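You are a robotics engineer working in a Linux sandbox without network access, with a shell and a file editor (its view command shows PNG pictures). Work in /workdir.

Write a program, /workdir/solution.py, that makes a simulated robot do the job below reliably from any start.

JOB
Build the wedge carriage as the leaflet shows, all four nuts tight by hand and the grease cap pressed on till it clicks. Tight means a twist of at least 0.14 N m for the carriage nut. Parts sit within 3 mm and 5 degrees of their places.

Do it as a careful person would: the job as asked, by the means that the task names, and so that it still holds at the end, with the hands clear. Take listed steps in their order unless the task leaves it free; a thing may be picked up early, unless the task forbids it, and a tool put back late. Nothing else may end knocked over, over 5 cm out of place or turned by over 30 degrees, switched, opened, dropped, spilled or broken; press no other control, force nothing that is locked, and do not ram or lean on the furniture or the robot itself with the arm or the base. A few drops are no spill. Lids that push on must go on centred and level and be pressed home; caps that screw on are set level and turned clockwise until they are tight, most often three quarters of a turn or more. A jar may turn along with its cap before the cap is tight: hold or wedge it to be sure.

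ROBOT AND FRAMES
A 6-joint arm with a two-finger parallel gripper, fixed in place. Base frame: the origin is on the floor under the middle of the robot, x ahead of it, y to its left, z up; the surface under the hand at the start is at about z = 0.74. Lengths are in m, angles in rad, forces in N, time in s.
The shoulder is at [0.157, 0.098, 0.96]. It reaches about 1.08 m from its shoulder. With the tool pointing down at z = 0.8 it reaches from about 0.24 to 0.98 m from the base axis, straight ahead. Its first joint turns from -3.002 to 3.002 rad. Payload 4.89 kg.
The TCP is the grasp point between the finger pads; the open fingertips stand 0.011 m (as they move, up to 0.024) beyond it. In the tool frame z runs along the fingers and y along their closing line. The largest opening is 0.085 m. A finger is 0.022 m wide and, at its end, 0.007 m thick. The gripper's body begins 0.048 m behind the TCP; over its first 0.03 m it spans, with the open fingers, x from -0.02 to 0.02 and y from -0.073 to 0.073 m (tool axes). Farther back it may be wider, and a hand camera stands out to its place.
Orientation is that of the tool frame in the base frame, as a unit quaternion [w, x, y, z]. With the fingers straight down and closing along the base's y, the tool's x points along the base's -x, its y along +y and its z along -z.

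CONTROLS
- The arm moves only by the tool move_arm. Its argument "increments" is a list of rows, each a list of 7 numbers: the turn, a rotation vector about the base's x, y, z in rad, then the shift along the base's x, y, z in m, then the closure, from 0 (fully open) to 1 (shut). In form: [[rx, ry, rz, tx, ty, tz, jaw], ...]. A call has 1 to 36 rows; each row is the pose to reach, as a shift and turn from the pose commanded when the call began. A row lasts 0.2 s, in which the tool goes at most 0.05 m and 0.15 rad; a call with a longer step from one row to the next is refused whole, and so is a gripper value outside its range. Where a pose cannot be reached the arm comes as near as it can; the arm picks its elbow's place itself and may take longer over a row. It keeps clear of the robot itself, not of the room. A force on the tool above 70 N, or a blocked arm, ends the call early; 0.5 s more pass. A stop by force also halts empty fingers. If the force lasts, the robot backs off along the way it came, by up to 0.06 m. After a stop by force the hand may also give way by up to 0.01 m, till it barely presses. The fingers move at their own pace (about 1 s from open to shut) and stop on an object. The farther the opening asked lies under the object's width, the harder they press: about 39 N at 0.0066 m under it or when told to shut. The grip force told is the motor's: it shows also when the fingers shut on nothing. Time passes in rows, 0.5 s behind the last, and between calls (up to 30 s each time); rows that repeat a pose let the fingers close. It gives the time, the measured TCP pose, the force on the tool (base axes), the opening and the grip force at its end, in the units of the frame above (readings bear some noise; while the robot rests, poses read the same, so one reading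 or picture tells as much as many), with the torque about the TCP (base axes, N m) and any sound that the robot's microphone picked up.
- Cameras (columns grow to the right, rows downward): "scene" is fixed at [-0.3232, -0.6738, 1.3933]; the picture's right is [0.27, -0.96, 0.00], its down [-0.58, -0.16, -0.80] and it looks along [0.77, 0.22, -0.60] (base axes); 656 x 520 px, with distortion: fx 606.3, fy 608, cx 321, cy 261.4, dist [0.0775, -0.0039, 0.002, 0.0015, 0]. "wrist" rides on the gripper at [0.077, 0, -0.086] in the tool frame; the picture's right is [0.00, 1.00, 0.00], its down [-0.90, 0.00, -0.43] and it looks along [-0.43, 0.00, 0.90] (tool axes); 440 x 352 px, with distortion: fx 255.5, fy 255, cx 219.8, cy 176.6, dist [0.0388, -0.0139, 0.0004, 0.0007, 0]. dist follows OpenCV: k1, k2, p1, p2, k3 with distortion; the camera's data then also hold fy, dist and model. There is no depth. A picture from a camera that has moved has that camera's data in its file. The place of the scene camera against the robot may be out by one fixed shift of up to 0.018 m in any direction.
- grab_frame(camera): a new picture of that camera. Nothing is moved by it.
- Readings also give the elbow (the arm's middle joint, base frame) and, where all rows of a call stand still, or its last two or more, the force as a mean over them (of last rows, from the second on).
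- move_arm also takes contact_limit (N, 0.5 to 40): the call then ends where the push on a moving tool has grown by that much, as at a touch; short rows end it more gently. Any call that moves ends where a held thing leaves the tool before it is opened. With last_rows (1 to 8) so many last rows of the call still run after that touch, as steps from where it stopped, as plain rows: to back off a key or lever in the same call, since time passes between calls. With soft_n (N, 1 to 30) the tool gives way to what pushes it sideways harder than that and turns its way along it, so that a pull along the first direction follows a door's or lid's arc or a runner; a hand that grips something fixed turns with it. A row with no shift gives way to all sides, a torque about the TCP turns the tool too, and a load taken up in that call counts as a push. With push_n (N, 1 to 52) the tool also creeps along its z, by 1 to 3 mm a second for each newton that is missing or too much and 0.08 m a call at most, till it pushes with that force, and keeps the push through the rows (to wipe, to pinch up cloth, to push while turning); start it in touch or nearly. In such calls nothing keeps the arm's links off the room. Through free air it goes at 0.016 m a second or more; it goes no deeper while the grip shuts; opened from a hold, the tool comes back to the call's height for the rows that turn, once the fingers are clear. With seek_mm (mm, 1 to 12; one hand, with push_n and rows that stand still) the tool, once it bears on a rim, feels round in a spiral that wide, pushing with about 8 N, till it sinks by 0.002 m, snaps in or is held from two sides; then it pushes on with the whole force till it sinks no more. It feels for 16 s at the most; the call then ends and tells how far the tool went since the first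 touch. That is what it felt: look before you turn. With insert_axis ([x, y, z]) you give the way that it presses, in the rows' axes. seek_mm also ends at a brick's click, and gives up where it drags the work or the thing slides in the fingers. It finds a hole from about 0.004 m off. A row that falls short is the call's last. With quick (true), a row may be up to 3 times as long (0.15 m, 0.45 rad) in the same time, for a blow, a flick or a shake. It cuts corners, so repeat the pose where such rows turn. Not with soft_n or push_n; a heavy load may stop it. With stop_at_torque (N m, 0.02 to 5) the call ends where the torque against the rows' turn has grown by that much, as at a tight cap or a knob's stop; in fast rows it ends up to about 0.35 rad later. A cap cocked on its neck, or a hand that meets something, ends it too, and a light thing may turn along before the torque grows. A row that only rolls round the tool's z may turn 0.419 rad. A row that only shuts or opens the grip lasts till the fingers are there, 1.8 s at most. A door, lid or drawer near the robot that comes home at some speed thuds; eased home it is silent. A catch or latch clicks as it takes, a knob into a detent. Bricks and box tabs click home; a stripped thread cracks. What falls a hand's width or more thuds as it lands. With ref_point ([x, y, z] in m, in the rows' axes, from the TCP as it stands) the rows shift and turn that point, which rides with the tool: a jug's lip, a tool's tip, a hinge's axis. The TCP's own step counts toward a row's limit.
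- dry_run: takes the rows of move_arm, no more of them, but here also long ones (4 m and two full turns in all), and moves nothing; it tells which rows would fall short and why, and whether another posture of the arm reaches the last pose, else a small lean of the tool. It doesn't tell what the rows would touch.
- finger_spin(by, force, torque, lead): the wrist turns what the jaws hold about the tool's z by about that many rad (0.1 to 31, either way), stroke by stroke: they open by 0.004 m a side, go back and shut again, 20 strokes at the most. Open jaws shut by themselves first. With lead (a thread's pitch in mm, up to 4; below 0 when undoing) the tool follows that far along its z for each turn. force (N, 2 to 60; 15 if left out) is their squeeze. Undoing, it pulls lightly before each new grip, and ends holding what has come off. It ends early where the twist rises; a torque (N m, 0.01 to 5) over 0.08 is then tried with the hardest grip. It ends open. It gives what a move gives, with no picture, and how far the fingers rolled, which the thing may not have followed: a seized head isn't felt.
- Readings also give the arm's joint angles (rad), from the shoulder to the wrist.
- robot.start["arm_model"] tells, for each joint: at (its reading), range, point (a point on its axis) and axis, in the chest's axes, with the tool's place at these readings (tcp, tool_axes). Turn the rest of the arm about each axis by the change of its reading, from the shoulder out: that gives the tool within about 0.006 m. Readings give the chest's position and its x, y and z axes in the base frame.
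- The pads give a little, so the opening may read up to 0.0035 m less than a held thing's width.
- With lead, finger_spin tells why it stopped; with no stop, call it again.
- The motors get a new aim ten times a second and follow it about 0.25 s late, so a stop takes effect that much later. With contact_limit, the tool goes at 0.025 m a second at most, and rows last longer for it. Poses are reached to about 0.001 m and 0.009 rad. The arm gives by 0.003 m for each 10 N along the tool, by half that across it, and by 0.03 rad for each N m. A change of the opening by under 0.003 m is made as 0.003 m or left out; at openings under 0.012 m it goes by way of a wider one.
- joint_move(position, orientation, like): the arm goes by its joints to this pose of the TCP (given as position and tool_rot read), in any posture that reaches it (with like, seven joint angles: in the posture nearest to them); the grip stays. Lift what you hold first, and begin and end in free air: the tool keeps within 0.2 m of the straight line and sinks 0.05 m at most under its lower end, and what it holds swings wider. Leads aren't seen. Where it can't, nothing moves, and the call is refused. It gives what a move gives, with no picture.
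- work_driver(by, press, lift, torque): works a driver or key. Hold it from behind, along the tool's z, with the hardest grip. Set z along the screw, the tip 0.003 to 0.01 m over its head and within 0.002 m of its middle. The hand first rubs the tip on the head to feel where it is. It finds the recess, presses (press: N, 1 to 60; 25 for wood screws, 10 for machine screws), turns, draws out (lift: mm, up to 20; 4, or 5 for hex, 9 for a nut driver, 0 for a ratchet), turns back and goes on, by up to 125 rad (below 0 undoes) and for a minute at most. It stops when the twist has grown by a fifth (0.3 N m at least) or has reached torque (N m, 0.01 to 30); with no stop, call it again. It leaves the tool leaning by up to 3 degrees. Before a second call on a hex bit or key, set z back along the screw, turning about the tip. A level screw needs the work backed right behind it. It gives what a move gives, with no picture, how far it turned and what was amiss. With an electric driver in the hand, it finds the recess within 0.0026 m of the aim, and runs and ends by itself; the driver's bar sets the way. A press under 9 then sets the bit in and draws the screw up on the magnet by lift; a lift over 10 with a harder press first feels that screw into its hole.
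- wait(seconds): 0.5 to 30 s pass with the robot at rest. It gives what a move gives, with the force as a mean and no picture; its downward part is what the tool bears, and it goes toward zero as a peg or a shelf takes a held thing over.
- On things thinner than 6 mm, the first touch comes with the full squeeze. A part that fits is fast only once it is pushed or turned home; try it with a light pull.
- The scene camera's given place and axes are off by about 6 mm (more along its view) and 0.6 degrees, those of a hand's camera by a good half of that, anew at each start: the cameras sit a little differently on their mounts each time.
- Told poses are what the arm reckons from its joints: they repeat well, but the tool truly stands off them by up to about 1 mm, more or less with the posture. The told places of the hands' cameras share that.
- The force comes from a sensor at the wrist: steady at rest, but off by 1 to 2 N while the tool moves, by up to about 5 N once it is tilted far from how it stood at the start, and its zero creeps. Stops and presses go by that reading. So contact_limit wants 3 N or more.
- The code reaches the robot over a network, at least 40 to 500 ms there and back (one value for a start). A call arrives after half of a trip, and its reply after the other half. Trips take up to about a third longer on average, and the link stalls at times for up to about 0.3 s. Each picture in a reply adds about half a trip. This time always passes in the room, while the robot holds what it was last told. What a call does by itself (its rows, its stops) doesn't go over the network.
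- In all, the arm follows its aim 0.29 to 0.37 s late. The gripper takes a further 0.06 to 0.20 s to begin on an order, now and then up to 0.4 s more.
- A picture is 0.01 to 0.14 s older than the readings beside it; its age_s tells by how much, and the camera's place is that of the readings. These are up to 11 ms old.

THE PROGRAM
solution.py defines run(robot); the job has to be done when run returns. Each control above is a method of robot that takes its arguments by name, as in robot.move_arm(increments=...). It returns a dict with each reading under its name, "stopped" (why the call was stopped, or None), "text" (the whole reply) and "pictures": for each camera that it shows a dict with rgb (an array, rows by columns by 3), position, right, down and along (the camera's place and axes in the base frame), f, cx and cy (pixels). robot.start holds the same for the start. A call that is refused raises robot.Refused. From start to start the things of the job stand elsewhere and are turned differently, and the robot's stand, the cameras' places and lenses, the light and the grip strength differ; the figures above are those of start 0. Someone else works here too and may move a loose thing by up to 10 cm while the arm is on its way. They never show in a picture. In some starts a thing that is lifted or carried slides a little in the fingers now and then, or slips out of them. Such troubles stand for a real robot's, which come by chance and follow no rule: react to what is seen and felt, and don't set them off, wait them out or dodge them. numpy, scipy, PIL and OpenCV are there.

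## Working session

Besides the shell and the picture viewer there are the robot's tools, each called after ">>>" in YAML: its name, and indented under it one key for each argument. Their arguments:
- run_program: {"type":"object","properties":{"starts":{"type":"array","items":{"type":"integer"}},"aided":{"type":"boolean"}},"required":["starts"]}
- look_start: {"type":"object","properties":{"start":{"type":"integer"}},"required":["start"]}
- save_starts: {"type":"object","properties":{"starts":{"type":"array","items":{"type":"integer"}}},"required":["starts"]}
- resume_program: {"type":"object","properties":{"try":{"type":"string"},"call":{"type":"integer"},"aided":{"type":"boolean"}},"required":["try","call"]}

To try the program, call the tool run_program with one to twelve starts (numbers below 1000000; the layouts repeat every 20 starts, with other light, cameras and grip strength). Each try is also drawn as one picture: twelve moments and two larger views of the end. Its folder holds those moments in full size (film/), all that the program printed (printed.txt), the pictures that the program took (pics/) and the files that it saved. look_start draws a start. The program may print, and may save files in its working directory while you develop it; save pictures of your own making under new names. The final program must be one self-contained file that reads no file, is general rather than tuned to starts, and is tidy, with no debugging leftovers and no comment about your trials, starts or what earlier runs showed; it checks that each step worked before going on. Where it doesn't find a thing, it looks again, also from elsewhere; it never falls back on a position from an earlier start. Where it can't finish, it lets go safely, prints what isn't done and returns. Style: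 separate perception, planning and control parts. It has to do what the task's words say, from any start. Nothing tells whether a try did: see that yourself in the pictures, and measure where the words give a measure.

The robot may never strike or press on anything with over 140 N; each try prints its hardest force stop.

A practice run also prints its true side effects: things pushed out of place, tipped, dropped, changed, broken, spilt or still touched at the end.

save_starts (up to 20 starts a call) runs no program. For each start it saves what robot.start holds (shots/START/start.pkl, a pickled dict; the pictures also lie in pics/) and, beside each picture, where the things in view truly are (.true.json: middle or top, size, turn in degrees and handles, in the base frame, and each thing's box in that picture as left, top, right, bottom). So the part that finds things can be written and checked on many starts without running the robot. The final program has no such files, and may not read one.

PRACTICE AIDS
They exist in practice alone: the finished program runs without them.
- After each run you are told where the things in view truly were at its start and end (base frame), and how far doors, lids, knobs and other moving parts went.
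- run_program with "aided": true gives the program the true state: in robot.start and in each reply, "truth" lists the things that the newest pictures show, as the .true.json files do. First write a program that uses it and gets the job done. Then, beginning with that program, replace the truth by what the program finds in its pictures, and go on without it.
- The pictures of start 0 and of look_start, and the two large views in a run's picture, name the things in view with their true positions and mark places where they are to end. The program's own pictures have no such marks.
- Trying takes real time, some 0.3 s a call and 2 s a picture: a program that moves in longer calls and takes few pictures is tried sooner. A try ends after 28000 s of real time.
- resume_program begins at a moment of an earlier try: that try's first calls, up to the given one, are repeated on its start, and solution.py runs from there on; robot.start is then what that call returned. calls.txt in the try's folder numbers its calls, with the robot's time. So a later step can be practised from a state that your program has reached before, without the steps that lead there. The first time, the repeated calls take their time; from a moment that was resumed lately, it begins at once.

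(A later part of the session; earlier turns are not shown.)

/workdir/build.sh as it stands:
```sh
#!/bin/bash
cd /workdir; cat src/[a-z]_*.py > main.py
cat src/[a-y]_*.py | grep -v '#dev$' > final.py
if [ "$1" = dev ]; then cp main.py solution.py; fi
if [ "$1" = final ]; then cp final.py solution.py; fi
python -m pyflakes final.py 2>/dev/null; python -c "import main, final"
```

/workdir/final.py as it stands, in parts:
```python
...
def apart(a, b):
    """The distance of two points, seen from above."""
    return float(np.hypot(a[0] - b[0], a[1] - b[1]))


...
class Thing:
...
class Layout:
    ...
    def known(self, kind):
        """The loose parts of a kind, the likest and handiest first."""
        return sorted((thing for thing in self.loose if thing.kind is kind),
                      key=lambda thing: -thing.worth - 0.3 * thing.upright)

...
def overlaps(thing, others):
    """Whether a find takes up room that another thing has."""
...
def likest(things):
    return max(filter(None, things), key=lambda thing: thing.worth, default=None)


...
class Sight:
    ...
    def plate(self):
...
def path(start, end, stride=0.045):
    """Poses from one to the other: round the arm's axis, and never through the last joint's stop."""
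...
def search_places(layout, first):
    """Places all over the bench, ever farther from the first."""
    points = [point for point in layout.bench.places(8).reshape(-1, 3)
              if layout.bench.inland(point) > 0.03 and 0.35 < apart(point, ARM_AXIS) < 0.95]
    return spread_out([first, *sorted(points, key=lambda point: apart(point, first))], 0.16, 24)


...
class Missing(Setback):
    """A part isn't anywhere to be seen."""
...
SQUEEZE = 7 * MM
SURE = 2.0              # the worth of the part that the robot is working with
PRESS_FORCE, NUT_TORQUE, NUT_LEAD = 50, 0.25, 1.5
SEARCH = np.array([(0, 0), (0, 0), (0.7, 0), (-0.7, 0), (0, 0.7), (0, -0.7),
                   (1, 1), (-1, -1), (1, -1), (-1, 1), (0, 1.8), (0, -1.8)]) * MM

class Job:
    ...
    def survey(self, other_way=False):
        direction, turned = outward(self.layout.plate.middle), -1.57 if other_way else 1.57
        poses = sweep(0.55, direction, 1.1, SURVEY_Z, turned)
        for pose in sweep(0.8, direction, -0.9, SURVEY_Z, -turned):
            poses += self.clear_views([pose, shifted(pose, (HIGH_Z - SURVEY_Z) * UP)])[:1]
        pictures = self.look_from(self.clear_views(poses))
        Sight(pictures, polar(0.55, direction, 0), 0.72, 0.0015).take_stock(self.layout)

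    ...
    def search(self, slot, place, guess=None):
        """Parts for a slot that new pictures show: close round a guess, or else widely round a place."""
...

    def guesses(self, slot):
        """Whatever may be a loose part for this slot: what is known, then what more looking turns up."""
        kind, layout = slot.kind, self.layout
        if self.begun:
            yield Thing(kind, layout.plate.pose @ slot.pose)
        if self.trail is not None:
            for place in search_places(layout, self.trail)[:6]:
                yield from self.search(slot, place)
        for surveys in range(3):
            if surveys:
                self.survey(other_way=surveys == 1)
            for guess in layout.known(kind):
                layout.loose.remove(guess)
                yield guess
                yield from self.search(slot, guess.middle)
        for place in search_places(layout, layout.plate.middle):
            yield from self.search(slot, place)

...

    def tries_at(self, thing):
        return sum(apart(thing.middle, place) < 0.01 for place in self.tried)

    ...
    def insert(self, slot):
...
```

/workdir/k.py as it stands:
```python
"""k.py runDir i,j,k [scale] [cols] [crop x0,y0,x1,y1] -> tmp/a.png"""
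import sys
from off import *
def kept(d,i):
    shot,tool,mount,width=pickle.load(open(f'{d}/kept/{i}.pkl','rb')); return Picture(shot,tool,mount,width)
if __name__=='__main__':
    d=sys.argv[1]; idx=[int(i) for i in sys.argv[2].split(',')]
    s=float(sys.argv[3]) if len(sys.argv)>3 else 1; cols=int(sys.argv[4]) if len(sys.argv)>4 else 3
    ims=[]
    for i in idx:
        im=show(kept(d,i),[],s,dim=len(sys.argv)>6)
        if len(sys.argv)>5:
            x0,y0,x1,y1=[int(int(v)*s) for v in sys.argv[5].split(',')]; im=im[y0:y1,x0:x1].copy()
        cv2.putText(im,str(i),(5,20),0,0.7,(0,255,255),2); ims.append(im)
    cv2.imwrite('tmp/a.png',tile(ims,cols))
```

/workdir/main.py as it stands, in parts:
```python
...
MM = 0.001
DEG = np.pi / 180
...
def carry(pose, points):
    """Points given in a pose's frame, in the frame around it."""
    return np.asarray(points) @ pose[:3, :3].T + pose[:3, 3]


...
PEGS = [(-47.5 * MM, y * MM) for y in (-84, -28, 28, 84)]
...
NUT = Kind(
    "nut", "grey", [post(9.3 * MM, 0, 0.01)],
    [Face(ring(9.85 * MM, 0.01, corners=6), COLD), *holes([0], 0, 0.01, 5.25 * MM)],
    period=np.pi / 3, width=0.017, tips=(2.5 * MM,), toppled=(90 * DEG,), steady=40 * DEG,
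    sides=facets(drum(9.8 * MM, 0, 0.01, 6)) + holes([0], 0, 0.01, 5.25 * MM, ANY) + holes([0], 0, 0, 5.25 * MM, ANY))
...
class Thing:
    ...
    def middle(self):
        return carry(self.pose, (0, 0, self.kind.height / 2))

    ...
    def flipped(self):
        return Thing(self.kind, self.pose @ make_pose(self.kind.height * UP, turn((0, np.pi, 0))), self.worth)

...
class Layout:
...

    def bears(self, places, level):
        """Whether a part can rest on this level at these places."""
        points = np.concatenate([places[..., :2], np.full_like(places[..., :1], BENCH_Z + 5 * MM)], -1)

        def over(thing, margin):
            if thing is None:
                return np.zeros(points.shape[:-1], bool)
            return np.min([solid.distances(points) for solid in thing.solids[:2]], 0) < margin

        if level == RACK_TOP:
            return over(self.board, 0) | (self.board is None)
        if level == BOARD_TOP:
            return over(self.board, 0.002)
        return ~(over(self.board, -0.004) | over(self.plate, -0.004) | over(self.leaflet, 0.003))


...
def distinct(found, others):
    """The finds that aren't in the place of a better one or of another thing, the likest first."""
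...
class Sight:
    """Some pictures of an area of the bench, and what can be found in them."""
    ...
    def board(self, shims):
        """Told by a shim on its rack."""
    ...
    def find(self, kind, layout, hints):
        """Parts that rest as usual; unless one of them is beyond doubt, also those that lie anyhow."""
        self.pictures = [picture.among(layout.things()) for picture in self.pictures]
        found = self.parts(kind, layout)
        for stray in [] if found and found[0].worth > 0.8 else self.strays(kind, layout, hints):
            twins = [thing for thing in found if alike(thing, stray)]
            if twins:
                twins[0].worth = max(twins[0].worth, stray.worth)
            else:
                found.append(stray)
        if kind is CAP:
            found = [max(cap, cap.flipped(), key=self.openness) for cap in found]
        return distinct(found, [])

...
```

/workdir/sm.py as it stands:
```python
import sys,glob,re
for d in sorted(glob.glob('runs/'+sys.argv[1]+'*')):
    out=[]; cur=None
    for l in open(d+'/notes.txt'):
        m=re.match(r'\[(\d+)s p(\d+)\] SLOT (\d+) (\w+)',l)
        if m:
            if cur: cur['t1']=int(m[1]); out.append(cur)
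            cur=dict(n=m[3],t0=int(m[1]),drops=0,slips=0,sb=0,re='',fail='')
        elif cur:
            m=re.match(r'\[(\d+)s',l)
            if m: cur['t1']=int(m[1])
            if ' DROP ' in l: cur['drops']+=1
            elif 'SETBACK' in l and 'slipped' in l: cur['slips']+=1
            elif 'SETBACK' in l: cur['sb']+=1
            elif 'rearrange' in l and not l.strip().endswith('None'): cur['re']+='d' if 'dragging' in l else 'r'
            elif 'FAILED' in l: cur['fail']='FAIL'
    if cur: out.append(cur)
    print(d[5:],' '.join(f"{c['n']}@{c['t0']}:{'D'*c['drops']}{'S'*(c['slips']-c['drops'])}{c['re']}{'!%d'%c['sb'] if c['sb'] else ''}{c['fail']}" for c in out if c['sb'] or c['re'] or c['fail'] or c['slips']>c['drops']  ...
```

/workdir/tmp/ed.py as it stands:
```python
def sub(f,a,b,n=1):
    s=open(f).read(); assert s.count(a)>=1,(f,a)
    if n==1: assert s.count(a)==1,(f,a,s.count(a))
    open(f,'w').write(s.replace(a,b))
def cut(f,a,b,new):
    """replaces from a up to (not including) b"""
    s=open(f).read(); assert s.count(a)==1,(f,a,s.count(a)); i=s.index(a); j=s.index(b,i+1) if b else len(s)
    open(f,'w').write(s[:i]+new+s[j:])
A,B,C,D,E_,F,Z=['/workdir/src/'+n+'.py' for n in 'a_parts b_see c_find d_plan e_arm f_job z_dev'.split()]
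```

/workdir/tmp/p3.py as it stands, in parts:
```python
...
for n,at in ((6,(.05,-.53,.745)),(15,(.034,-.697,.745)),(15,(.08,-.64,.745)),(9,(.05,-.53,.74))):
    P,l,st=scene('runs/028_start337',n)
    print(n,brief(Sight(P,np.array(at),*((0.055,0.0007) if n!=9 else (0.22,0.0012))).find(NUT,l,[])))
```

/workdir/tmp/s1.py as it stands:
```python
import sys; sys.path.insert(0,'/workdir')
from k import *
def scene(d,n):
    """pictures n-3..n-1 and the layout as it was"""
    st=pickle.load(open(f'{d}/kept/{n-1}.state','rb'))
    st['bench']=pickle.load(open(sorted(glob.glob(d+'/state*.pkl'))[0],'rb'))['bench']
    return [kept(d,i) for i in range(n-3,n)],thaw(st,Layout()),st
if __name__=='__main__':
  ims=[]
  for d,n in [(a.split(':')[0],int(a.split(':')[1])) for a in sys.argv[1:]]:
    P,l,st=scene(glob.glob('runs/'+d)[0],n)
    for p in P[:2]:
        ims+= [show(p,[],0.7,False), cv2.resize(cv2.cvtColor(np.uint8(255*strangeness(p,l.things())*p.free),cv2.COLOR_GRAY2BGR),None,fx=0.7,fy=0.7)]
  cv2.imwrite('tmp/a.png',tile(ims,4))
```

```bash
cd /workdir && cat src/b_see.py
```

```text
# ======================================================================================
# Perception
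# ======================================================================================

def finger_reach(opening):
    """How far the fingertips stand beyond the TCP at this opening."""
    link = 57 * MM
    return 24.3 * MM - link + np.sqrt(link ** 2 - (opening / 2 - 5.3 * MM) ** 2)


def finger_hulls(opening):
    """Convex pieces, in the tool's frame, that hold the fingers and their links."""
    tip, half = finger_reach(opening), opening / 2
    pieces = [[(12, half - 0.6 * MM, tip + MM), (12, half + 9 * MM, tip + MM),
               (14, half + 17 * MM, tip - 16 * MM), (14, half + 20 * MM, tip - 40 * MM),
               (12, half - 0.6 * MM, tip - 40 * MM)],
              [(20, half - 2 * MM, tip - 42 * MM), (20, half + 26 * MM, tip - 30 * MM),
               (20, 78 * MM, -45 * MM), (20, 78 * MM, -70 * MM), (20, min(half, 22 * MM) - 2 * MM, -70 * MM)]]
    hulls = [np.array([(sign * x * MM, side * y, z) for x, y, z in piece for sign in (-1, 1)])
             for piece in pieces for side in (-1, 1)]
    return hulls + [block(0.04, 0.06, -0.05, -0.06)]


class Picture:
    """A picture of the wrist camera, with the camera's pose and the pixels' tones."""

    def __init__(self, shot, tool, mount, opening):
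        self.rgb = shot["rgb"].astype(np.float32)
        self.focal = np.array([shot["f"], shot.get("fy", shot["f"])])
        self.middle = np.array([shot["cx"], shot["cy"]])
        self.dist = np.array(shot.get("dist", np.zeros(5)), float)
        self.tool = tool
        self.pose = tool @ mount
        self.free = np.zeros(self.rgb.shape[:2], np.uint8)
        self.free[3:-3, 3:-3] = 1
        self.free = self.without([carry(tool, hull) for hull in finger_hulls(opening)]).free
        self.tone = self._tones(opening)
        self.relief = np.full(self.free.shape, -1, np.float32)      # the height of the known thing at each pixel

    @property
    def place(self):
        return self.pose[:3, 3]

    def _tones(self, opening):
        """Tones against the wood's, which is told from the floor's by the fingers' grey."""
        logs = np.log(cv2.GaussianBlur(self.rgb, (0, 0), 0.7) + 4)
        tone = np.dstack([logs[..., 0] - logs[..., 2], logs[..., 0] - logs[..., 1], logs.mean(2)])
        pads = [(0.011, side * (opening / 2 + 3 * MM), finger_reach(opening) - back)
                for side in (-1, 1) for back in np.linspace(0.008, 0.032, 12)]
        grey = np.median(sample(tone, self.project(carry(self.tool, pads))), axis=0)
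        seen = tone[::3, ::3][self.free[::3, ::3] > 0]
        over = seen - grey
        woody = seen[(abs(over[:, 0] - 0.5) < 0.19) & (abs(over[:, 1] - 0.2) < 0.11) & (over[:, 2] > -0.7)]
        if len(woody) < 0.03 * len(seen):
            return tone - (grey + (0.47, 0.18, 0.27)).astype(np.float32)
        return tone - np.median(woody, axis=0)

    def project(self, points, pose=None):
        """Pixels of points; those far outside the view land outside the picture."""
        pose = self.pose if pose is None else pose
        local = (np.asarray(points) - pose[:3, 3]) @ pose[:3, :3]
        depth = np.maximum(local[..., 2], np.hypot(local[..., 0], local[..., 1]) / 1.6 + 1e-9)
        x, y = local[..., 0] / depth, local[..., 1] / depth
        k1, k2, p1, p2, k3 = self.dist
        r2 = x * x + y * y
        gain = 1 + r2 * (k1 + r2 * (k2 + r2 * k3))
        return np.stack([x * gain + 2 * p1 * x * y + p2 * (r2 + 2 * x * x),
                         y * gain + p1 * (r2 + 2 * y * y) + 2 * p2 * x * y], -1) * self.focal + self.middle

    def shows(self, pixels):
        return sample(self.free, pixels, cv2.INTER_NEAREST) > 0

    def covered(self, hulls, margin=2):
        """The pixels that these convex pieces cover."""
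        mask = np.zeros_like(self.free)
        for hull in hulls:
            outline = cv2.convexHull(np.round(self.project(hull)).astype(np.int32))
            cv2.fillConvexPoly(mask, outline, 1)
            cv2.polylines(mask, [outline], True, 1, max(2 * margin, 1))
        return mask > 0

    def without(self, hulls):
        """The same picture with what lies behind these convex pieces left out."""
        other = copy.copy(self)
        other.free = self.free * ~self.covered(hulls)
        return other

    def among(self, things):
        """The same picture, knowing that these things hide what is lower down."""
        other = copy.copy(self)
        other.relief = self.relief.copy()
        layers = [low + share * (high - low) for thing in things if thing.kind is not LEAFLET for solid in thing.solids
                  for low, high in [np.split(solid.corners, 2)] for share in np.linspace(0, 1, 6)]
        for layer in sorted(layers, key=lambda layer: layer[:, 2].min()):
            outline = cv2.convexHull(np.round(self.project(layer)).astype(np.int32))
            cv2.fillConvexPoly(other.relief, outline, layer[:, 2].min())
        return other

    def from_tool(self):
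        """The same picture with the tool's frame as the world: for what the hand holds."""
        other = copy.copy(self)
        other.pose, other.tool = inverse(self.tool) @ self.pose, np.eye(4)
        return other


def sample(image, pixels, how=cv2.INTER_LINEAR):
    """The image's values at pixels given as an array of shape (n, 2) or (n, m, 2)."""
    grid = np.asarray(pixels, np.float32)
    values = cv2.remap(image, grid if grid.ndim == 3 else grid[None], None, how)
    return values if grid.ndim == 3 else values[0]


# ---- fitting a part's edges -----------------------------------------------------------

def outline_points(faces, pose, picture, spacing=2.5):
    """Points along the edges that show: (in the part's frame, pixels, outward normals, face)."""
    outlines = []
    for face in faces:
        pixels = picture.project(carry(pose, face.corners)).astype(np.float32)
        order = cv2.convexHull(pixels, returnPoints=False).ravel()
        outlines.append((face.corners[order], pixels[order]))
    eye = carry(inverse(pose), picture.place)
    found = [(np.zeros((0, 3)), np.zeros((0, 2)), np.zeros((0, 2)), np.zeros(0, int))]
    for index, (face, (corners, pixels)) in enumerate(zip(faces, outlines)):
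        if face.mark and (eye - corners[0]) @ face.mark < 0:
            continue
        steps = np.roll(pixels, -1, 0) - pixels
        lengths = np.linalg.norm(steps, axis=1) + 1e-6
        ends = np.cumsum(lengths)
        count = int(np.clip(ends[-1] / spacing, 12, 260))
        along = (np.arange(count) + 0.5) * ends[-1] / count
        side = np.searchsorted(ends, along)
        share = 1 - (ends[side] - along) / lengths[side]
        points = corners[side] + share[:, None] * (np.roll(corners, -1, 0) - corners)[side]
        at = picture.project(carry(pose, points))
        normals = steps[side][:, ::-1] * (1, -1) / lengths[side, None]
        keep = np.ones(count, bool)
        for other, (_, cover) in zip(faces, outlines):
            if other is not face and not other.mark and not face.mark:
                keep &= [cv2.pointPolygonTest(cover, tuple(p), True) < -1 for p in at.tolist()]
        found.append((points[keep], at[keep], normals[keep], np.full(keep.sum(), index)))
    return [np.concatenate(column) for column in zip(*found)]


@dataclass
class Edges:
    """Where a picture has edges near a part's outline."""
    points: np.ndarray
    pixels: np.ndarray
    normals: np.ndarray
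    face: np.ndarray
    tried: np.ndarray       # the face of each point that was in view
    total: int

    def errors(self, picture, pose, camera=None):
        return ((picture.project(carry(pose, self.points), camera) - self.pixels) * self.normals).sum(1)


def find_edges(faces, pose, picture, reach):
    """For each outline point, the clearest edge of the right kind within reach pixels of it."""
    points, pixels, normals, face = outline_points(faces, pose, picture)
    total = len(points)
    inside = []
    if total:
        hidden = sample(picture.relief, pixels, cv2.INTER_NEAREST) > carry(pose, points)[:, 2] + 4 * MM
        inside = picture.shows(pixels - normals) & picture.shows(pixels + normals) & ~hidden
    points, pixels, normals, face = points[inside], pixels[inside], normals[inside], face[inside]
    if not len(points):
        return Edges(points, pixels, normals, face, face, total)
    offsets = np.arange(-reach - 1.5, reach + 1.51, 0.25)
    line = pixels[:, None] + offsets[None, :, None] * normals[:, None]
    sideways = normals[:, None, ::-1] * (1, -1)
    colour = sum(sample(picture.rgb, line + k * sideways, cv2.INTER_CUBIC) for k in (-1, 0, 1)) / 3
    tone = sum(sample(picture.tone, line + k * sideways) for k in (-0.7, 0.7)) / 2
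    strength = np.linalg.norm(colour[:, 8:-2] - colour[:, 2:-8], axis=2)
    cues = np.array([f.cue for f in faces])[face]
    suits = (((tone[:, :-10] - tone[:, 10:]) * cues[:, None]).sum(2) > 0.06) | ~cues.any(1)[:, None]
    offsets = offsets[5:-5]
    before, here, after = strength[:, :-2], strength[:, 1:-1], strength[:, 2:]
    peaks = (here >= before) & (here > after) & (here > 6) & suits[:, 1:-1]
    worth = peaks * here * np.exp(-0.5 * (offsets[1:-1] / reach) ** 2)
    best, rows = worth.argmax(1), np.arange(len(points))
    a, b, c = before[rows, best], here[rows, best], after[rows, best]
    offset = offsets[1:-1][best] + 0.125 * (a - c) / np.minimum(a - 2 * b + c, -1e-6)
    hit = worth[rows, best] > 0
    return Edges(points[hit], (pixels + offset[:, None] * normals)[hit], normals[hit], face[hit], face, total)


def nudged(pose, change, pivot=(0, 0, 0)):
    """A pose shifted by change[:3] and turned by change[3:] about a point of its own."""
    centre = carry(pose, pivot)
    axes = turn(change[3:])
    return make_pose(centre + change[:3] + axes @ (pose[:3, 3] - centre), axes @ pose[:3, :3])


def robust_solve(errors, count, softness):
    """Gauss-Newton over unknowns scaled to their expected size; far-off errors count little."""
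    x = np.zeros(count)
    for _ in range(4):
        now = errors(x)
        slope = np.column_stack([(errors(x + 1e-3 * step) - now) / 1e-3 for step in np.eye(count)])
        weight = 1 / (1 + (now / softness) ** 2)
        x -= np.linalg.solve(slope.T @ (slope * weight[:, None]) + np.eye(count), slope.T @ (weight * now) + x)
    return x


@dataclass
class Fit:
    pose: np.ndarray
    match: float        # the share of the outline in view that lies on edges
    worst: float        # the same for the face that does worst
    seen: float         # the share of the outline that is in view
    points: int         # how many points of it are

    @property
    def worth(self):
        return (0.7 * self.match + 0.3 * self.worst) * min(1.0, 0.4 + self.seen, 0.5 + self.points / 70)


def fit_shape(faces, pose, pictures, spread, reaches=(6, 3, 1.5, 1.5)):
    """Moves a pose till the outline lies on the edges; spread says how free its six axes are."""
    if not pictures:
        return Fit(pose, 0.0, 0.0, 0.0, 0)
    spread = np.asarray(spread, float)
    free = np.diag(spread)[:, spread > 0]
    pivot = faces[0].corners.mean(0)
    start, change = pose, np.zeros(free.shape[1])
    for reach in reaches:
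        edges = [find_edges(faces, pose, picture, reach) for picture in pictures]

        def errors(x):
            tried = nudged(start, free @ (change + x), pivot)
            return np.concatenate([e.errors(p, tried) for e, p in zip(edges, pictures)] + [change + x])

        change = change + robust_solve(errors, len(change), max(0.35, reach / 4))
        pose = nudged(start, free @ change, pivot)
    good = np.concatenate([e.face[abs(e.errors(p, pose)) < 0.9] for e, p in zip(edges, pictures)])
    tried = np.concatenate([e.tried for e in edges])
    shares = [np.sum(good == k) / np.sum(tried == k) for k in set(tried) if np.sum(tried == k) >= 8]
    return Fit(pose, len(good) / max(len(tried), 1), min(shares, default=0.0),
               len(tried) / max(sum(e.total for e in edges), 1), len(tried))


def fit_mount(plate, pictures):
    """The camera's true pose on the hand, and the plate's, from pictures of the plate."""
    mount = inverse(pictures[0].tool) @ pictures[0].pose
    spread = np.array([0.01, 0.01, 0.004, 0, 0, 0.05, 0.01, 0.01, 0.01, 0.02, 0.02, 0.02])
    for reach in (8, 5, 3, 1.5, 1.5):
        edges = [find_edges(PLATE.faces, plate, picture, reach) for picture in pictures]

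        def errors(x):
            there, camera = nudged(plate, (x * spread)[:6]), nudged(mount, (x * spread)[6:])
            return np.concatenate([e.errors(p, there, p.tool @ camera) for e, p in zip(edges, pictures)])

        change = robust_solve(errors, 12, max(0.35, reach / 3)) * spread
        plate, mount = nudged(plate, change[:6]), nudged(mount, change[6:])
        for picture in pictures:
            picture.pose = picture.tool @ mount
    good = sum(np.sum(abs(e.errors(p, plate)) < 0.9) for e, p in zip(edges, pictures))
    return mount, plate, good / sum(len(e.tried) for e in edges)


# ---- maps of the bench ----------------------------------------------------------------

def ramp(value, low, high):
    return np.clip((value - low) / (high - low), 0, 1)


def colours(tone):
    """How much each pixel is of each colour, from 0 to 1."""
    warmth, redness, lightness = tone[..., 0], tone[..., 1], tone[..., 2]
    lit = ramp(lightness, -1.5, -1.0)
    red = ramp(redness, 0.25, 0.45)
    return {"blue": ramp(-warmth, 0.5, 0.62),
            "grey": ramp(-warmth, 0.14, 0.34) * lit,
            "white": ramp(-warmth, 0.2, 0.34) * ramp(lightness, 0.1, 0.4),
            "red": red,
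            "gold": ramp(warmth, 0.16, 0.36) * (1 - red) * lit,
            "wood": ramp(-abs(warmth), -0.22, -0.13) * (1 - red) * lit,
            "lit": lit}


class TopView:
    """Pictures laid over each other on one level, so that what lies on that level is sharp."""

    def __init__(self, pictures, centre, half, z, cell):
        self.z, self.cell = z, cell
        self.corner, self.size = np.asarray(centre[:2]) - half, int(2 * half / cell)
        total = {name: np.zeros((self.size, self.size), np.float32) for name in colours(np.zeros(3))}
        weights = np.zeros((self.size, self.size), np.float32)
        for picture in pictures:
            reach = 1.5 * (picture.place[2] - z)
            low, high = (np.clip((picture.place[:2] + side * reach - self.corner) / cell, 0, self.size).astype(int)
                         for side in SIDES)
            if (high - low).min() < 2:
                continue
            area = np.s_[low[1]:high[1], low[0]:high[0]]
            points = self.place_of(*np.mgrid[area])
            pixels, distance = picture.project(points), np.linalg.norm(points - picture.place, axis=2)
            weight = picture.shows(pixels) * (0.3 / distance) ** 4
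            weights[area] += weight
            for name, value in colours(sample(picture.tone, pixels)).items():
                total[name][area] += weight * value
        self.maps = {name: np.float16(value / (weights + 1e-12)) for name, value in total.items()}

    def place_of(self, row, column):
        return np.stack([self.corner[0] + column * self.cell, self.corner[1] + row * self.cell, self.z + 0.0 * row], -1)

    def places(self, every=1):
        return self.place_of(*np.mgrid[:self.size:every, :self.size:every])

    def outline(self):
        """That of the bench, as far as it shows."""
        labels, _ = ndimage.label(ndimage.binary_opening(self.maps["wood"] > 0.5, iterations=3))
        cells = np.argwhere(labels == np.bincount(labels[labels > 0]).argmax())
        return cv2.convexHull(np.float32(self.place_of(*cells.T)[:, :2]))

    def inland(self, place):
        """How far a place lies within the bench's edges."""
        return cv2.pointPolygonTest(self.outline, tuple(place[:2].tolist()), True)

    def footprint(self, hulls, yaw):
        """For a square of cells about their origin, how far each is from these convex pieces."""
        half = int((max(np.hypot(*h[:, :2].T).max() for h in hulls) + 0.014) / self.cell) + 1
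        outside = np.ones((2 * half + 1, 2 * half + 1), np.uint8)
        for hull in hulls:
            cells = carry(flat_pose(0, 0, 0, yaw), hull)[:, :2] / self.cell + half
            cv2.fillConvexPoly(outside, cv2.convexHull(np.round(cells * 16).astype(np.int32)), 0, shift=4)
        return ndimage.distance_transform_edt(outside) * self.cell

    def mean(self, colour, mask, against=None):
        """Round each cell, how much of a mask is of this colour, less that of another mask."""
        kernel = mask / mask.sum() - (0 if against is None else against / against.sum())
        return cv2.filter2D(np.float32(self.maps[colour]), -1, np.float32(kernel), borderType=cv2.BORDER_CONSTANT)

    def peaks(self, scores_for, yaws, least, distance, most):
        """(score, place, yaw) where the best of several yaws' scores peaks, best first and no two close."""
        best, best_yaw = np.zeros((2, self.size, self.size), np.float32)
        for yaw in yaws:
            scores = scores_for(yaw)
            best_yaw[scores > best] = yaw
            np.maximum(best, scores, out=best)
        found = []
        while best.max() > least and len(found) < most:
            row, column = np.unravel_index(best.argmax(), best.shape)
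            found.append((float(best[row, column]), self.place_of(row, column), float(best_yaw[row, column])))
            cv2.circle(best, (int(column), int(row)), int(distance / self.cell), 0, -1)
        return found

    def contrast(self, hulls, colour, yaw):
        """Round each cell, how much more a footprint is of this colour than what surrounds it."""
        away = self.footprint(hulls, yaw)
        return self.mean(colour, away == 0, (away > 0.003) & (away < 0.011))


# ---- parts that lie anyhow ------------------------------------------------------------

def strangeness(picture, things):
    """How little each pixel looks like the bench or a known thing that is there, from 0 to 1."""
    def oddness(change, grain):
        return np.maximum(ramp(np.hypot(change[..., 0], 1.5 * change[..., 1]), grain, 2.2 * grain),
                          ramp(change[..., 2], 0.3, 0.55))

    tone = cv2.GaussianBlur(picture.tone, (0, 0), 0.8)
    strange, hidden, areas = oddness(tone, 0.12), picture.free == 0, {}
    slabs = [(solid.corners, thing.kind) for thing in things for solid in thing.solids
             if not solid.round and thing.kind is not LEAFLET]
    for corners, kind in sorted(slabs, key=lambda slab: -slab[0][:, 2].max()):
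        own, near = areas.setdefault(kind, np.zeros((2, *hidden.shape), bool))
        own |= picture.covered([corners], 0) & ~hidden
        near |= picture.covered([corners]) & ~ndimage.binary_erosion(hidden, iterations=2)
        hidden |= own
    seams = np.zeros_like(hidden)
    for kind, (own, near) in areas.items():
        if own.any():
            seams |= ndimage.binary_dilation(own, iterations=3) & ~ndimage.binary_erosion(own, iterations=3)
            change = np.maximum(tone[near] - np.median(tone[own], 0), 0 if kind is PLATE else -np.inf)
            odd = oddness(change, 0.055 if kind in (PLATE, PAD) else 0.12)
            strange[near] = np.minimum(strange[near], odd * (1 - colours(tone[near])["red"] * (kind is KEEPER)))
    strange[seams] = cv2.morphologyEx(strange, cv2.MORPH_OPEN, np.ones((5, 5)))[seams]
    motley = [solid.corners for thing in things for solid in thing.solids if solid.round or thing.kind is LEAFLET]
    if carry(inverse(things[0].pose), picture.place)[1] < PLATE_LABEL[0, 1]:
        motley.append(carry(things[0].pose, PLATE_LABEL))
    strange *= ~picture.covered(motley, 1) * np.where(picture.covered(marks(things), 1), colours(tone)["lit"], 1)
    return np.maximum(strange, unevenness(picture, things))


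def unevenness(picture, things):
    """The same for the plate's smooth top, on which steel shows by its edges alone."""
    plate = things[0]
    others = [solid.corners for solid in plate.solids[2:] + [solid for thing in things[1:] for solid in thing.solids]]
    top, boss = (picture.covered([solid.corners[4:]], 0) for solid in plate.solids[:2])
    clear = ~picture.covered(others + marks(things), 0) & (picture.free > 0)
    bare = ndimage.binary_erosion(top & clear, iterations=3) | ndimage.binary_erosion(boss & ~top & clear, iterations=4)
    edges = abs(ndimage.gaussian_laplace(picture.tone[..., 2], 1.0))
    grain = max(4 * np.median(np.r_[edges[bare], 0]), 0.008)
    return ramp(cv2.GaussianBlur(ramp(edges, grain, 2.5 * grain) * bare, (0, 0), 2.5), 0.08, 0.3) * bare


def marks(things):
    return [carry(thing.pose, face.corners) for thing in things for face in thing.faces if face.mark]


def attitudes(kind):
    """Axes that come near every way in which a part can lie, in groups that are hard to tell apart."""
    if kind.is_bar:
        return [[turn(yaw * UP) @ turn((0, pitch, 0)) @ turn((roll, 0, 0))
                 for yaw in np.arange(0, 180, 5) * DEG for pitch in np.arange(-32, 33, 8) * DEG]
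                for roll in np.arange(-60, 91, 30) * DEG]
    return [[turn(yaw * UP) @ turn((0, tilt, 0)) @ turn(spin * DEG * UP)]
            for tilt in np.linspace(0, np.pi, 9)[:5 if kind.reversible else 9]
            for yaw in np.linspace(0, 2 * np.pi, int(14 * np.sin(tilt)) + 1, endpoint=False)
            for spin in ((0, 30) if kind is NUT else (0,))]


@functools.lru_cache(maxsize=None)
def probes(kind):
    """Points about a part's middle, in it and round it, with weights that tell the two apart."""
    reach = abs(kind.corners - (0, 0, kind.height / 2)).max(0)
    spread = np.random.default_rng(0).uniform(-1, 1, (20000, 3)) * (reach + 7 * MM)
    depth = np.min([solid.distances(spread + (0, 0, kind.height / 2)) for solid in kind.body], 0)
    inner, outer = spread[depth < -0.5 * MM][:80], spread[(depth > 4 * MM) & (depth < 7 * MM)][:80]
    return np.vstack([inner, outer]), np.r_[np.full(len(inner), 1 / len(inner)), np.full(len(outer), -0.7 / len(outer))]


class Cloud:
    """For cells over the bench, how far the pictures agree that a stray part of some kind is there."""

    def __init__(self, kind, pictures, layout, centre, half, cell):
        self.kind, self.cell = kind, cell
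        self.corner = np.r_[np.asarray(centre[:2]) - half, BENCH_Z - 2 * cell]
        size = int(2 * half / cell)
        cells = np.mgrid[:int(0.085 / cell), :size, :size].reshape(3, -1, size)
        points = np.float32(self.corner + cell * np.moveaxis(cells[::-1], 0, -1))
        total, count = np.zeros((2, *points.shape[:2]), np.float32)
        for picture in pictures:
            likeness = strangeness(picture, layout.things()) * np.maximum(colours(picture.tone)[kind.colour], 0.5)
            pixels = picture.project(points)
            shown = picture.shows(pixels)
            total += shown * sample(np.float32(likeness), pixels)
            count += shown
        values = (total / np.maximum(count, 2)) ** 2
        for solid in layout.solids():
            near = ((points > solid.corners.min(0)) & (points < solid.corners.max(0))).all(-1)
            values[near] *= (solid.distances(points[near]) > -MM) | layout.in_holes(points[near])
        self.values = values.reshape(-1, size, size)

    def _steps(self, offsets):
        size = self.values.shape[1]
        return np.round(np.asarray(offsets) / self.cell).astype(int) @ (1, size, size * size)

    def scores(self, middles, axes):
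        """How well a part with these axes fills the cloud about each of these points."""
        points, weights = probes(self.kind)
        index = self._steps(middles - self.corner)[:, None] + self._steps(points @ axes.T)
        return self.values.take(index, mode="clip") @ weights

    def seeds(self, most):
        """The places where it is densest, no two on the same part."""
        core, around = round(8 * MM / self.cell), round((2 * self.kind.width + 0.03) / self.cell)
        density = np.subtract(*(ndimage.uniform_filter(self.values, size) for size in (core, (core, around, around))))
        flat, found = density.max(0), []
        while flat.max() > 0.04 and len(found) < most:
            row, column = np.unravel_index(flat.argmax(), flat.shape)
            found.append(self.corner + self.cell * np.array([column, row, density[:, row, column].argmax()]))
            cv2.circle(flat, (int(column), int(row)), int((0.045 if self.kind.is_bar else 0.018) / self.cell), 0, -1)
        return found

    def guesses(self, seed):
        """For each group of attitudes the part that best fills the cloud at a seed; the likest of them."""
        steps = np.arange(-66, 67, 6) if self.kind.is_bar else (-6, -3, 0, 3, 6)
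        across = (-4, 0, 4) if self.kind.is_bar else steps
        offsets = np.array(list(itertools.product(steps, across, across))) * MM
        found = []
        for group in attitudes(self.kind):
            scores = np.array([self.scores(seed + offsets @ axes.T, axes) for axes in group])
            which, where = np.unravel_index(scores.argmax(), scores.shape)
            place = seed + group[which] @ (offsets[where] - self.kind.height / 2 * UP)
            found.append(Thing(self.kind, make_pose(place, group[which]), float(scores.max())))
        best = sorted(found, key=lambda thing: -thing.worth)[:10]
        return best + [thing for thing in found if abs(thing.pose[2, 2]) > 0.99 and thing not in best]
```

```bash
cd /workdir && cat tmp/ev.py; cat tmp/ev_before.txt | cut -c1-170 | tail -22; cd tmp; (timeout 3000 python -c "print(1)")
```

```text
from s1 import *
from multiprocessing import Pool
cases=pickle.load(open('tmp/cases.pkl','rb'))
def solve(c):
    P,l,st=scene(c['d'],c['n']); kind=KINDS[c['kind']]
    half,cell=(0.22,0.0012) if c['dist']>0.1 else (0.11,0.0007) if kind.is_bar else (0.055,0.0007)
    seats=[l.plate.pose@s.pose for s in SLOTS if s.kind is kind and s not in l.filled][:1]
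    slot=[s for s in SLOTS if s.kind is kind and s not in l.filled][0]
    hints=[Thing(kind,shifted(seat,h*UP)) for seat in seats for h in (0,slot.short) if apart(seat[:,3],c['place'])<half/2]
    return Sight(P,c['place'],half,cell).find(kind,l,hints),P,l
def one(i):
    c=cases[i]; t0=time.time(); F,P,l=solve(c); at,tilt=c['true']; kind=KINDS[c['kind']]
    if kind.reversible: tilt=min(tilt,180-tilt)
    near=[t for t in F if np.linalg.norm(t.middle-at)<0.012]
    other=max([t.worth for t in F if t not in near],default=0)
    if not near: return i,0,99,99,other,time.time()-t0
    t=near[0]; return i,t.worth,np.linalg.norm(t.middle-at)*1000,t.tilt/DEG-tilt,other,time.time()-t0
if __name__=='__main__':
    idx=[i for i,c in enumerate(cases) if len(sys.argv)<2 or any(a in c['kind'] or a==str(i) for a in sys.argv[1:])]
    R=Pool(2).map(one,idx,1); bad=0
    for i,w,e,dt,o,T in R:
        c=cases[i]; close=c['dist']<0.1
        ok=w>(0.62 if close else 0.45) and e<(2.6 if close else 6) and abs(dt)<(12 if close else 40) and o<w
        bad+=not ok
        if not ok or len(idx)<12: print(f"{i} {c['d'][-3:]}:{c['n']} {c['kind'][-6:]} {c['dist']} z{c['true'][0][2]:.3f}@{c['true'][1]:.0f} w{w:.2f} e{e:.1f} dt{dt:.0f} other{o:.2f}")
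    print(bad,'of',len(R),'mean w',np.mean([r[1] for r in R]).round(3),'mean other',np.mean([r[4] for r in R]).round(3),'time',np.mean([r[5] for r in R]).round(1))
10 322:104 el pin 0.06 z0.745@90 w0.59 e0.7 dt-0 other0.37
259 330:100 el pin 0.06 z0.767@4 w0.85 e3.1 dt-4 other0.22
310 331:147 er bar 0.08 z0.766@0 w0.58 e1.0 dt0 other0.28
334 335:83 el pin 0.19 z0.745@90 w0.79 e10.3 dt-10 other0.52
336 335:89 el pin 0.06 z0.745@90 w0.66 e2.6 dt-2 other0.29
367 336:82 el pin 0.19 z0.761@90 w0.72 e7.1 dt-5 other0.48
368 336:85 el pin 0.06 z0.761@90 w0.64 e6.9 dt-34 other0.33
389 336:245 d bush 0.06 z0.756@75 w0.60 e1.2 dt-2 other0.07
390 336:248 d bush 0.06 z0.756@75 w0.49 e1.1 dt-1 other0.11
393 336:339 d bush 0.06 z0.756@75 w0.53 e0.8 dt0 other0.19
395 336:345 d bush 0.06 z0.756@75 w0.52 e1.2 dt0 other0.04
403 337:92 el pin 0.06 z0.745@90 w0.60 e1.2 dt-0 other0.50
433 337:583 d bush 0.06 z0.756@75 w0.57 e0.6 dt0 other0.00
438 337:599 d bush 0.06 z0.756@74 w0.60 e1.2 dt-2 other0.09
446 339:107 el pin 0.19 z0.778@0 w0.00 e99.0 dt99 other0.36
447 339:110 el pin 0.19 z0.778@0 w0.00 e99.0 dt99 other0.51
498 346:609 d bush 0.06 z0.756@74 w0.45 e3.6 dt14 other0.12
17 of 500 mean w 0.856 mean other 0.332 time 4.9

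real	20m21.337s
user	35m2.567s
sys	0m8.319s
1
```

```bash
cd /workdir && python - <<'E'
import sys; sys.path.insert(0,'tmp')
from ed import *
sub('tmp/ev.py',"bad=0\n","bad=0; pickle.dump(R,open('tmp/ev_last.pkl','wb'))\n")
cut(F,"    def guesses(self, slot):","    def tries_at(self, thing):",'''    def sighted(self, slot, places):
        for place in places:
            yield from self.search(slot, place)

    def listed(self, slot):
        """The loose parts that are known for a slot, each followed by what shows round its place."""
        for guess in self.layout.known(slot.kind):
            self.layout.loose.remove(guess)
            yield guess
            yield from self.search(slot, guess.middle)

    def rounds(self, slot):
        """Ever wider searches: the guesses of each, and the faintest likeness that will do at its end."""
        layout = self.layout
        if self.begun:
            yield [Thing(slot.kind, layout.plate.pose @ slot.pose)], 0.55
        if self.trail is not None:
            yield self.sighted(slot, search_places(layout, self.trail)[:6]), 0.55
        yield self.listed(slot), 0.6
        for other_way in (True, False):
            self.survey(other_way)
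            yield self.listed(slot), 0.55
        yield self.sighted(slot, search_places(layout, layout.plate.middle)), 0.46

    def examine(self, slot, guess):
        """The likest part that a close look shows, or None. A find that led nowhere is trusted less each time."""
        for _ in range(2):
            thing = likest(replace(find, worth=find.worth - 0.04 * self.tries_at(find))
                           for find in self.search(slot, guess.middle, guess))
            if thing is None or thing.worth > 0.8 or apart(thing.middle, guess.middle) < OFF_CENTRE:
                return thing
            guess = thing
        return None

    def locate(self, slot):
        """A loose part for this slot, seen from close by."""
        best = None
        for guesses, faintest in self.rounds(slot):
            for guess in guesses:
                best = likest([best, self.examine(slot, guess)])
                if best and best.worth > CLEAR_LIKENESS:
                    break
            if best and best.worth > faintest:
                best.worth = SURE
                self.layout.loose = [best] + [thing for thing in self.layout.loose
                                              if thing.kind is not best.kind or not overlaps(thing, [best])]
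                self.trail, self.begun, self.tried = None, False, self.tried + [best.middle]
                return best
        self.tried = []
        raise Missing(f"no {slot.kind.name} was found")

''')
sub(F,"SURE = 2.0              # the worth of the part that the robot is working with\n",
"SURE = 2.0              # the worth of the part that the robot is working with\nCLEAR_LIKENESS = 0.66   # the worth of a find that ends a search at once\nOFF_CENTRE = 0.02       # a find this far from the middle of a look gets a look of its own\n")
E
./build.sh && awk 'length>120' final.py; (time python tmp/ev.py) > tmp/ev_after.txt 2>&1 &
sleep 2; echo started
```

```text
started
```

```bash
cd /workdir && ls runs | tail -22 | tr '\n' ' '; python sm.py 026 2>&1 | cut -c1-200 | tail -30; cat > tmp/p4.py <<'E'
from s1 import *
for n,at in ((6,(.05,-.53,.745)),(15,(.034,-.697,.745)),(15,(.08,-.64,.745))):
    P,l,st=scene('runs/028_start337',n)
    pegs=carry(l.board.pose,[(*p,0) for p in PEGS])
    F=Sight(P,np.array(at),0.055,0.0007).find(NUT,l,[])
    print(n,[(round(t.worth,2),round(t.tilt/DEG),round(min(apart(t.middle,p) for p in pegs)*1000,1),round(t.middle[2],3)) for t in F[:4]])
E
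python tmp/p4.py
```

```text
022_start305 023_start317 024_start322 024_start323 024_start324 024_start326 024_start328 024_start333 024_start334 025_start324 026_start330 026_start331 026_start335 026_start336 026_start337 026_start339 026_start346 027_start0 027_start301 027_start317 027_start323 028_start337 026_start330 1@269:Dd 2@394:Drr 3@595:D!1 4@773:Dr 5@926:DSSSddd!3 10@1688:Dr 15@2273:S 16@2523:!1 17@3130:DS 18@3411:DDrrr 19@3752:Dd | drops 16 slots 20 end 3879
026_start331 3@484:Dr 4@665:Dr 5@822:Dd 12@1511:Dr!1 13@1699:Dr!5 15@2213:DS 18@3011:Drr 19@3242:DDrr | drops 17 slots 20 end 3481
026_start335 0@144:Dd 2@394:Drr 5@756:Dddddr 6@1056:Ddddr 8@1379:d 14@1834:Drr!1 15@2193:S 16@2495:drrddrdr!12FAIL 17@4985:Dr!1 18@5618:Dr | drops 13 slots 20 end 5875
026_start336 0@138:Dr 1@308:Dr 2@454:Ddr 3@659:Drr 4@852:DSrr 5@1103:Dd!11FAIL 18@1474:Drrrr!2FAIL | drops 8 slots 8 end 2532
026_start337 2@290:Drr 3@506:Drr!1 5@860:DDSr 8@1271:S 13@1671:Dr 14@1808:Dr 15@2096:DS 16@2456:r!2FAIL 17@3031:d!1FAIL 18@3594:DDrrrrr!1 19@4040:Drrrr | drops 16 slots 20 end 4317
026_start339 1@282:!1 2@436:D!1 3@576:Dr 4@761:Dr 5@925:Dr 6@1085:Dr 8@1348:Dr 14@1983:Sr!1 15@2366:Dr 16@2662:Dr 19@3373:Drrrrrrr | drops 17 slots 20 end 3783
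026_start346 1@236:Dr 4@589:Dr 11@1349:Dd 14@1624:Dr!1 15@1996:DS 16@2397:r 17@2656:rrrrrrdrd!9FAIL 18@4282:Drr 19@4571:DDFAIL | drops 15 slots 20 end 5112
6 [(np.float64(0.49), 63, 93.8, np.float64(0.762)), (np.float64(0.42), 86, 89.1, np.float64(0.748)), (np.float64(0.28), 90, 158.6, np.float64(0.748)), (np.float64(0.22), 90, 164.5, np.float64(0.748))]
15 [(np.float64(0.39), 65, 10.5, np.float64(0.763)), (np.float64(0.22), 59, 5.6, np.float64(0.775))]
15 [(np.float64(0.52), 73, 9.6, np.float64(0.764)), (np.float64(0.2), 86, 3.3, np.float64(0.779)), (np.float64(0.14), 19, 56.6, np.float64(0.785)), (np.float64(0.06), 46, 51.2, np.float64(0.8))]
```

```bash
cd /workdir && python - <<'E'
import sys; sys.path.insert(0,'tmp')
from ed import *
sub(C,'''    def bears(self, places, level):''','''    def is_peg(self, find):
        """Whether a small find is really one of the board's pegs."""
        pegs = carry(self.board.pose, [(*peg, 0) for peg in PEGS]) if self.board else []
        return find.kind.width < 0.02 and any(apart(find.middle, peg) < 12 * MM for peg in pegs)

    def bears(self, places, level):''')
sub(C,'''            found = [max(cap, cap.flipped(), key=self.openness) for cap in found]
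        return distinct(found, [])''','''            found = [max(cap, cap.flipped(), key=self.openness) for cap in found]
        return distinct([thing for thing in found if not layout.is_peg(thing)], [])''')
E
cat s.sh; cat q.sh; ./s.sh 026_start346 4571 5200 170 | tail -32
```

```text
#!/bin/bash
# s.sh run from to [width] [all]: short notes between two robot times
awk -v a=$2 -v b=$3 '{t=substr($1,2)+0; if(t>=a&&t<=b)print}' /workdir/runs/$1*/notes.txt | { if [ -z "$5" ]; then grep -v "  move"; else cat; fi; } | sed -E 's/stopped in row/STOP/; s/the force on the tool changed by as much as was asked; the commanded pose now lies on the row.s line, as far along as the tool got//; s/ 0\.[0-3][0-9]@[0-9]+\([^)]*\)//g; s/np.float64//g; s/  +/ /g' | cut -c1-${4:-200}
#!/bin/bash
# q.sh run from to lines [width]
./s.sh $1 $2 $3 400 | grep -v "plate \[\|slide\|closed\| entering.*False\|down \S* \[" | sed -E 's/(wear|brass|grease|flanged) //; s/ (bar|pin)//; s/0\.([0-9]{3})[0-9]/.\1/g; s/the fingers/fingers/; s/ skims.*//' | head -$4 | cut -c1-${5:-170}
[4616s p621] search grease cap 0.19 0.80@0(0.1316,-0.6762,0.7605) TRUE 
[4628s p624] search grease cap 0.06 0.94@0(0.1315,-0.6764,0.7605) TRUE 
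[4638s p624] reached [ 0.1 -0.1 0.5 -2.8 0.4 0.8] [ 1.1 -1.2 2.2] skims False opening 0.027
[4641s p624] closed 0.0127 of 0.013
[4641s p625] picked grease cap w 0.0127 at [-0.35 -0.15 22.1 ] fit [0. 0.1 0.1 0. 0. 0. ] 0.92 39 shift 0.2
[4649s p625] DROP grease cap 2.00@51(0.1612,-0.6847,0.8272)
[4649s p625] SETBACK the grease cap has slipped out of the fingers 
[4662s p628] search grease cap 0.19 TRUE 
[4678s p631] search grease cap 0.19 TRUE 
[4692s p634] search grease cap 0.19 0.42@33(0.4846,-0.5943,0.7508) 0.40@87(0.4280,-0.6306,0.7906) TRUE 
[4708s p637] search grease cap 0.06 TRUE 
[4721s p640] search grease cap 0.19 0.40@85(0.3394,-0.5401,0.7922) TRUE 
[4738s p643] search grease cap 0.19 TRUE 
[4754s p646] search grease cap 0.19 TRUE 
[4830s p669] nut L0.51(0.348,-0.336,0.748)
[4830s p669] grease cap L0.35(0.611,-0.772,0.747) L0.23(0.638,-0.755,0.746)
[4904s p692] nut L0.46(0.348,-0.336,0.748) 0.28(0.465,-0.946,0.745)
[4904s p692] grease cap 0.25(0.602,-0.788,0.746)
[4922s p695] search grease cap 0.19 0.49@89(0.2875,-0.3477,0.7480) 0.49@92(0.3856,-0.6564,0.7502) TRUE 
[4939s p698] search grease cap 0.06 TRUE 
[4954s p701] search grease cap 0.06 TRUE 
[4966s p704] search grease cap 0.19 0.43@64(0.3430,-0.5373,0.7691) TRUE 
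[4982s p707] search grease cap 0.06 0.40@73(0.3699,-0.5489,0.7690) 0.40@67(0.3286,-0.5503,0.7907) TRUE 
[4997s p710] search grease cap 0.19 TRUE 
[5014s p713] search grease cap 0.19 TRUE 
[5030s p716] search grease cap 0.19 0.46@46(0.3376,-0.5366,0.7924) TRUE 
[5046s p719] search grease cap 0.06 0.43@59(0.3269,-0.5505,0.7949) TRUE 
[5061s p722] search grease cap 0.19 TRUE 
[5077s p725] search grease cap 0.19 0.41@10(0.5629,-0.4265,0.7726) TRUE 
[5092s p728] search grease cap 0.06 TRUE 
[5107s p731] search grease cap 0.19 TRUE 
[5107s p731] FAILED 19 grease cap
```

```bash
cd /workdir && ls runs/026_start346 | tr '\n' ' '; python - <<'E'
import json,glob
for f in glob.glob('/workdir/runs/026_start346/*.json'):
    d=json.load(open(f)); s=json.dumps(d)
    i=s.rfind('grease cap'); print(f,len(s),s[i-20:i+200])
E
```

```text
(no output)
```

View /workdir/runs/026_start346/film.png

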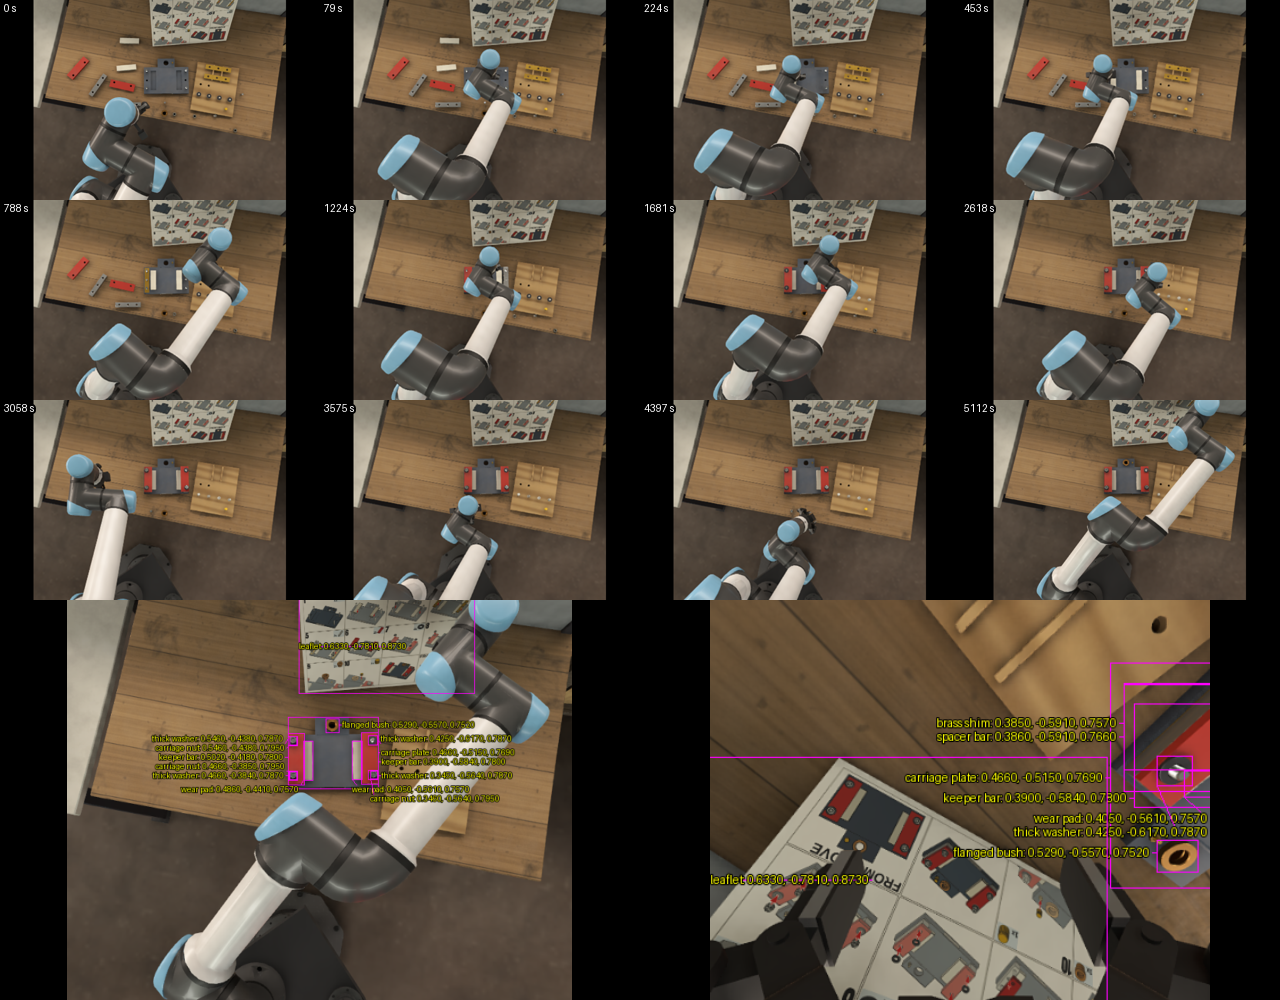

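```bash
cd /workdir && sleep 570; cat tmp/ev_after.txt
```

```text
(no output)
```

```bash
cd /workdir && for i in $(seq 57); do grep -q real tmp/ev_after.txt && break; sleep 10; done; cat tmp/ev_after.txt
```

```text
10 322:104 el pin 0.06 z0.745@90 w0.59 e0.7 dt-0 other0.30
18 322:161 er bar 0.19 z0.753@90 w0.65 e1.5 dt-9 other0.66
259 330:100 el pin 0.06 z0.767@4 w0.85 e3.1 dt-4 other0.22
336 335:89 el pin 0.06 z0.745@90 w0.66 e2.6 dt-2 other0.26
367 336:82 el pin 0.19 z0.761@90 w0.72 e7.1 dt-5 other0.47
368 336:85 el pin 0.06 z0.761@90 w0.64 e6.9 dt-34 other0.29
403 337:92 el pin 0.06 z0.745@90 w0.60 e1.2 dt-0 other0.49
446 339:107 el pin 0.19 z0.778@0 w0.00 e99.0 dt99 other0.36
494 346:597 d bush 0.19 z0.751@180 w0.58 e5.9 dt-94 other0.19
9 of 500 mean w 0.865 mean other 0.259 time 4.1

real	17m11.497s
user	33m30.632s
sys	0m7.949s
```

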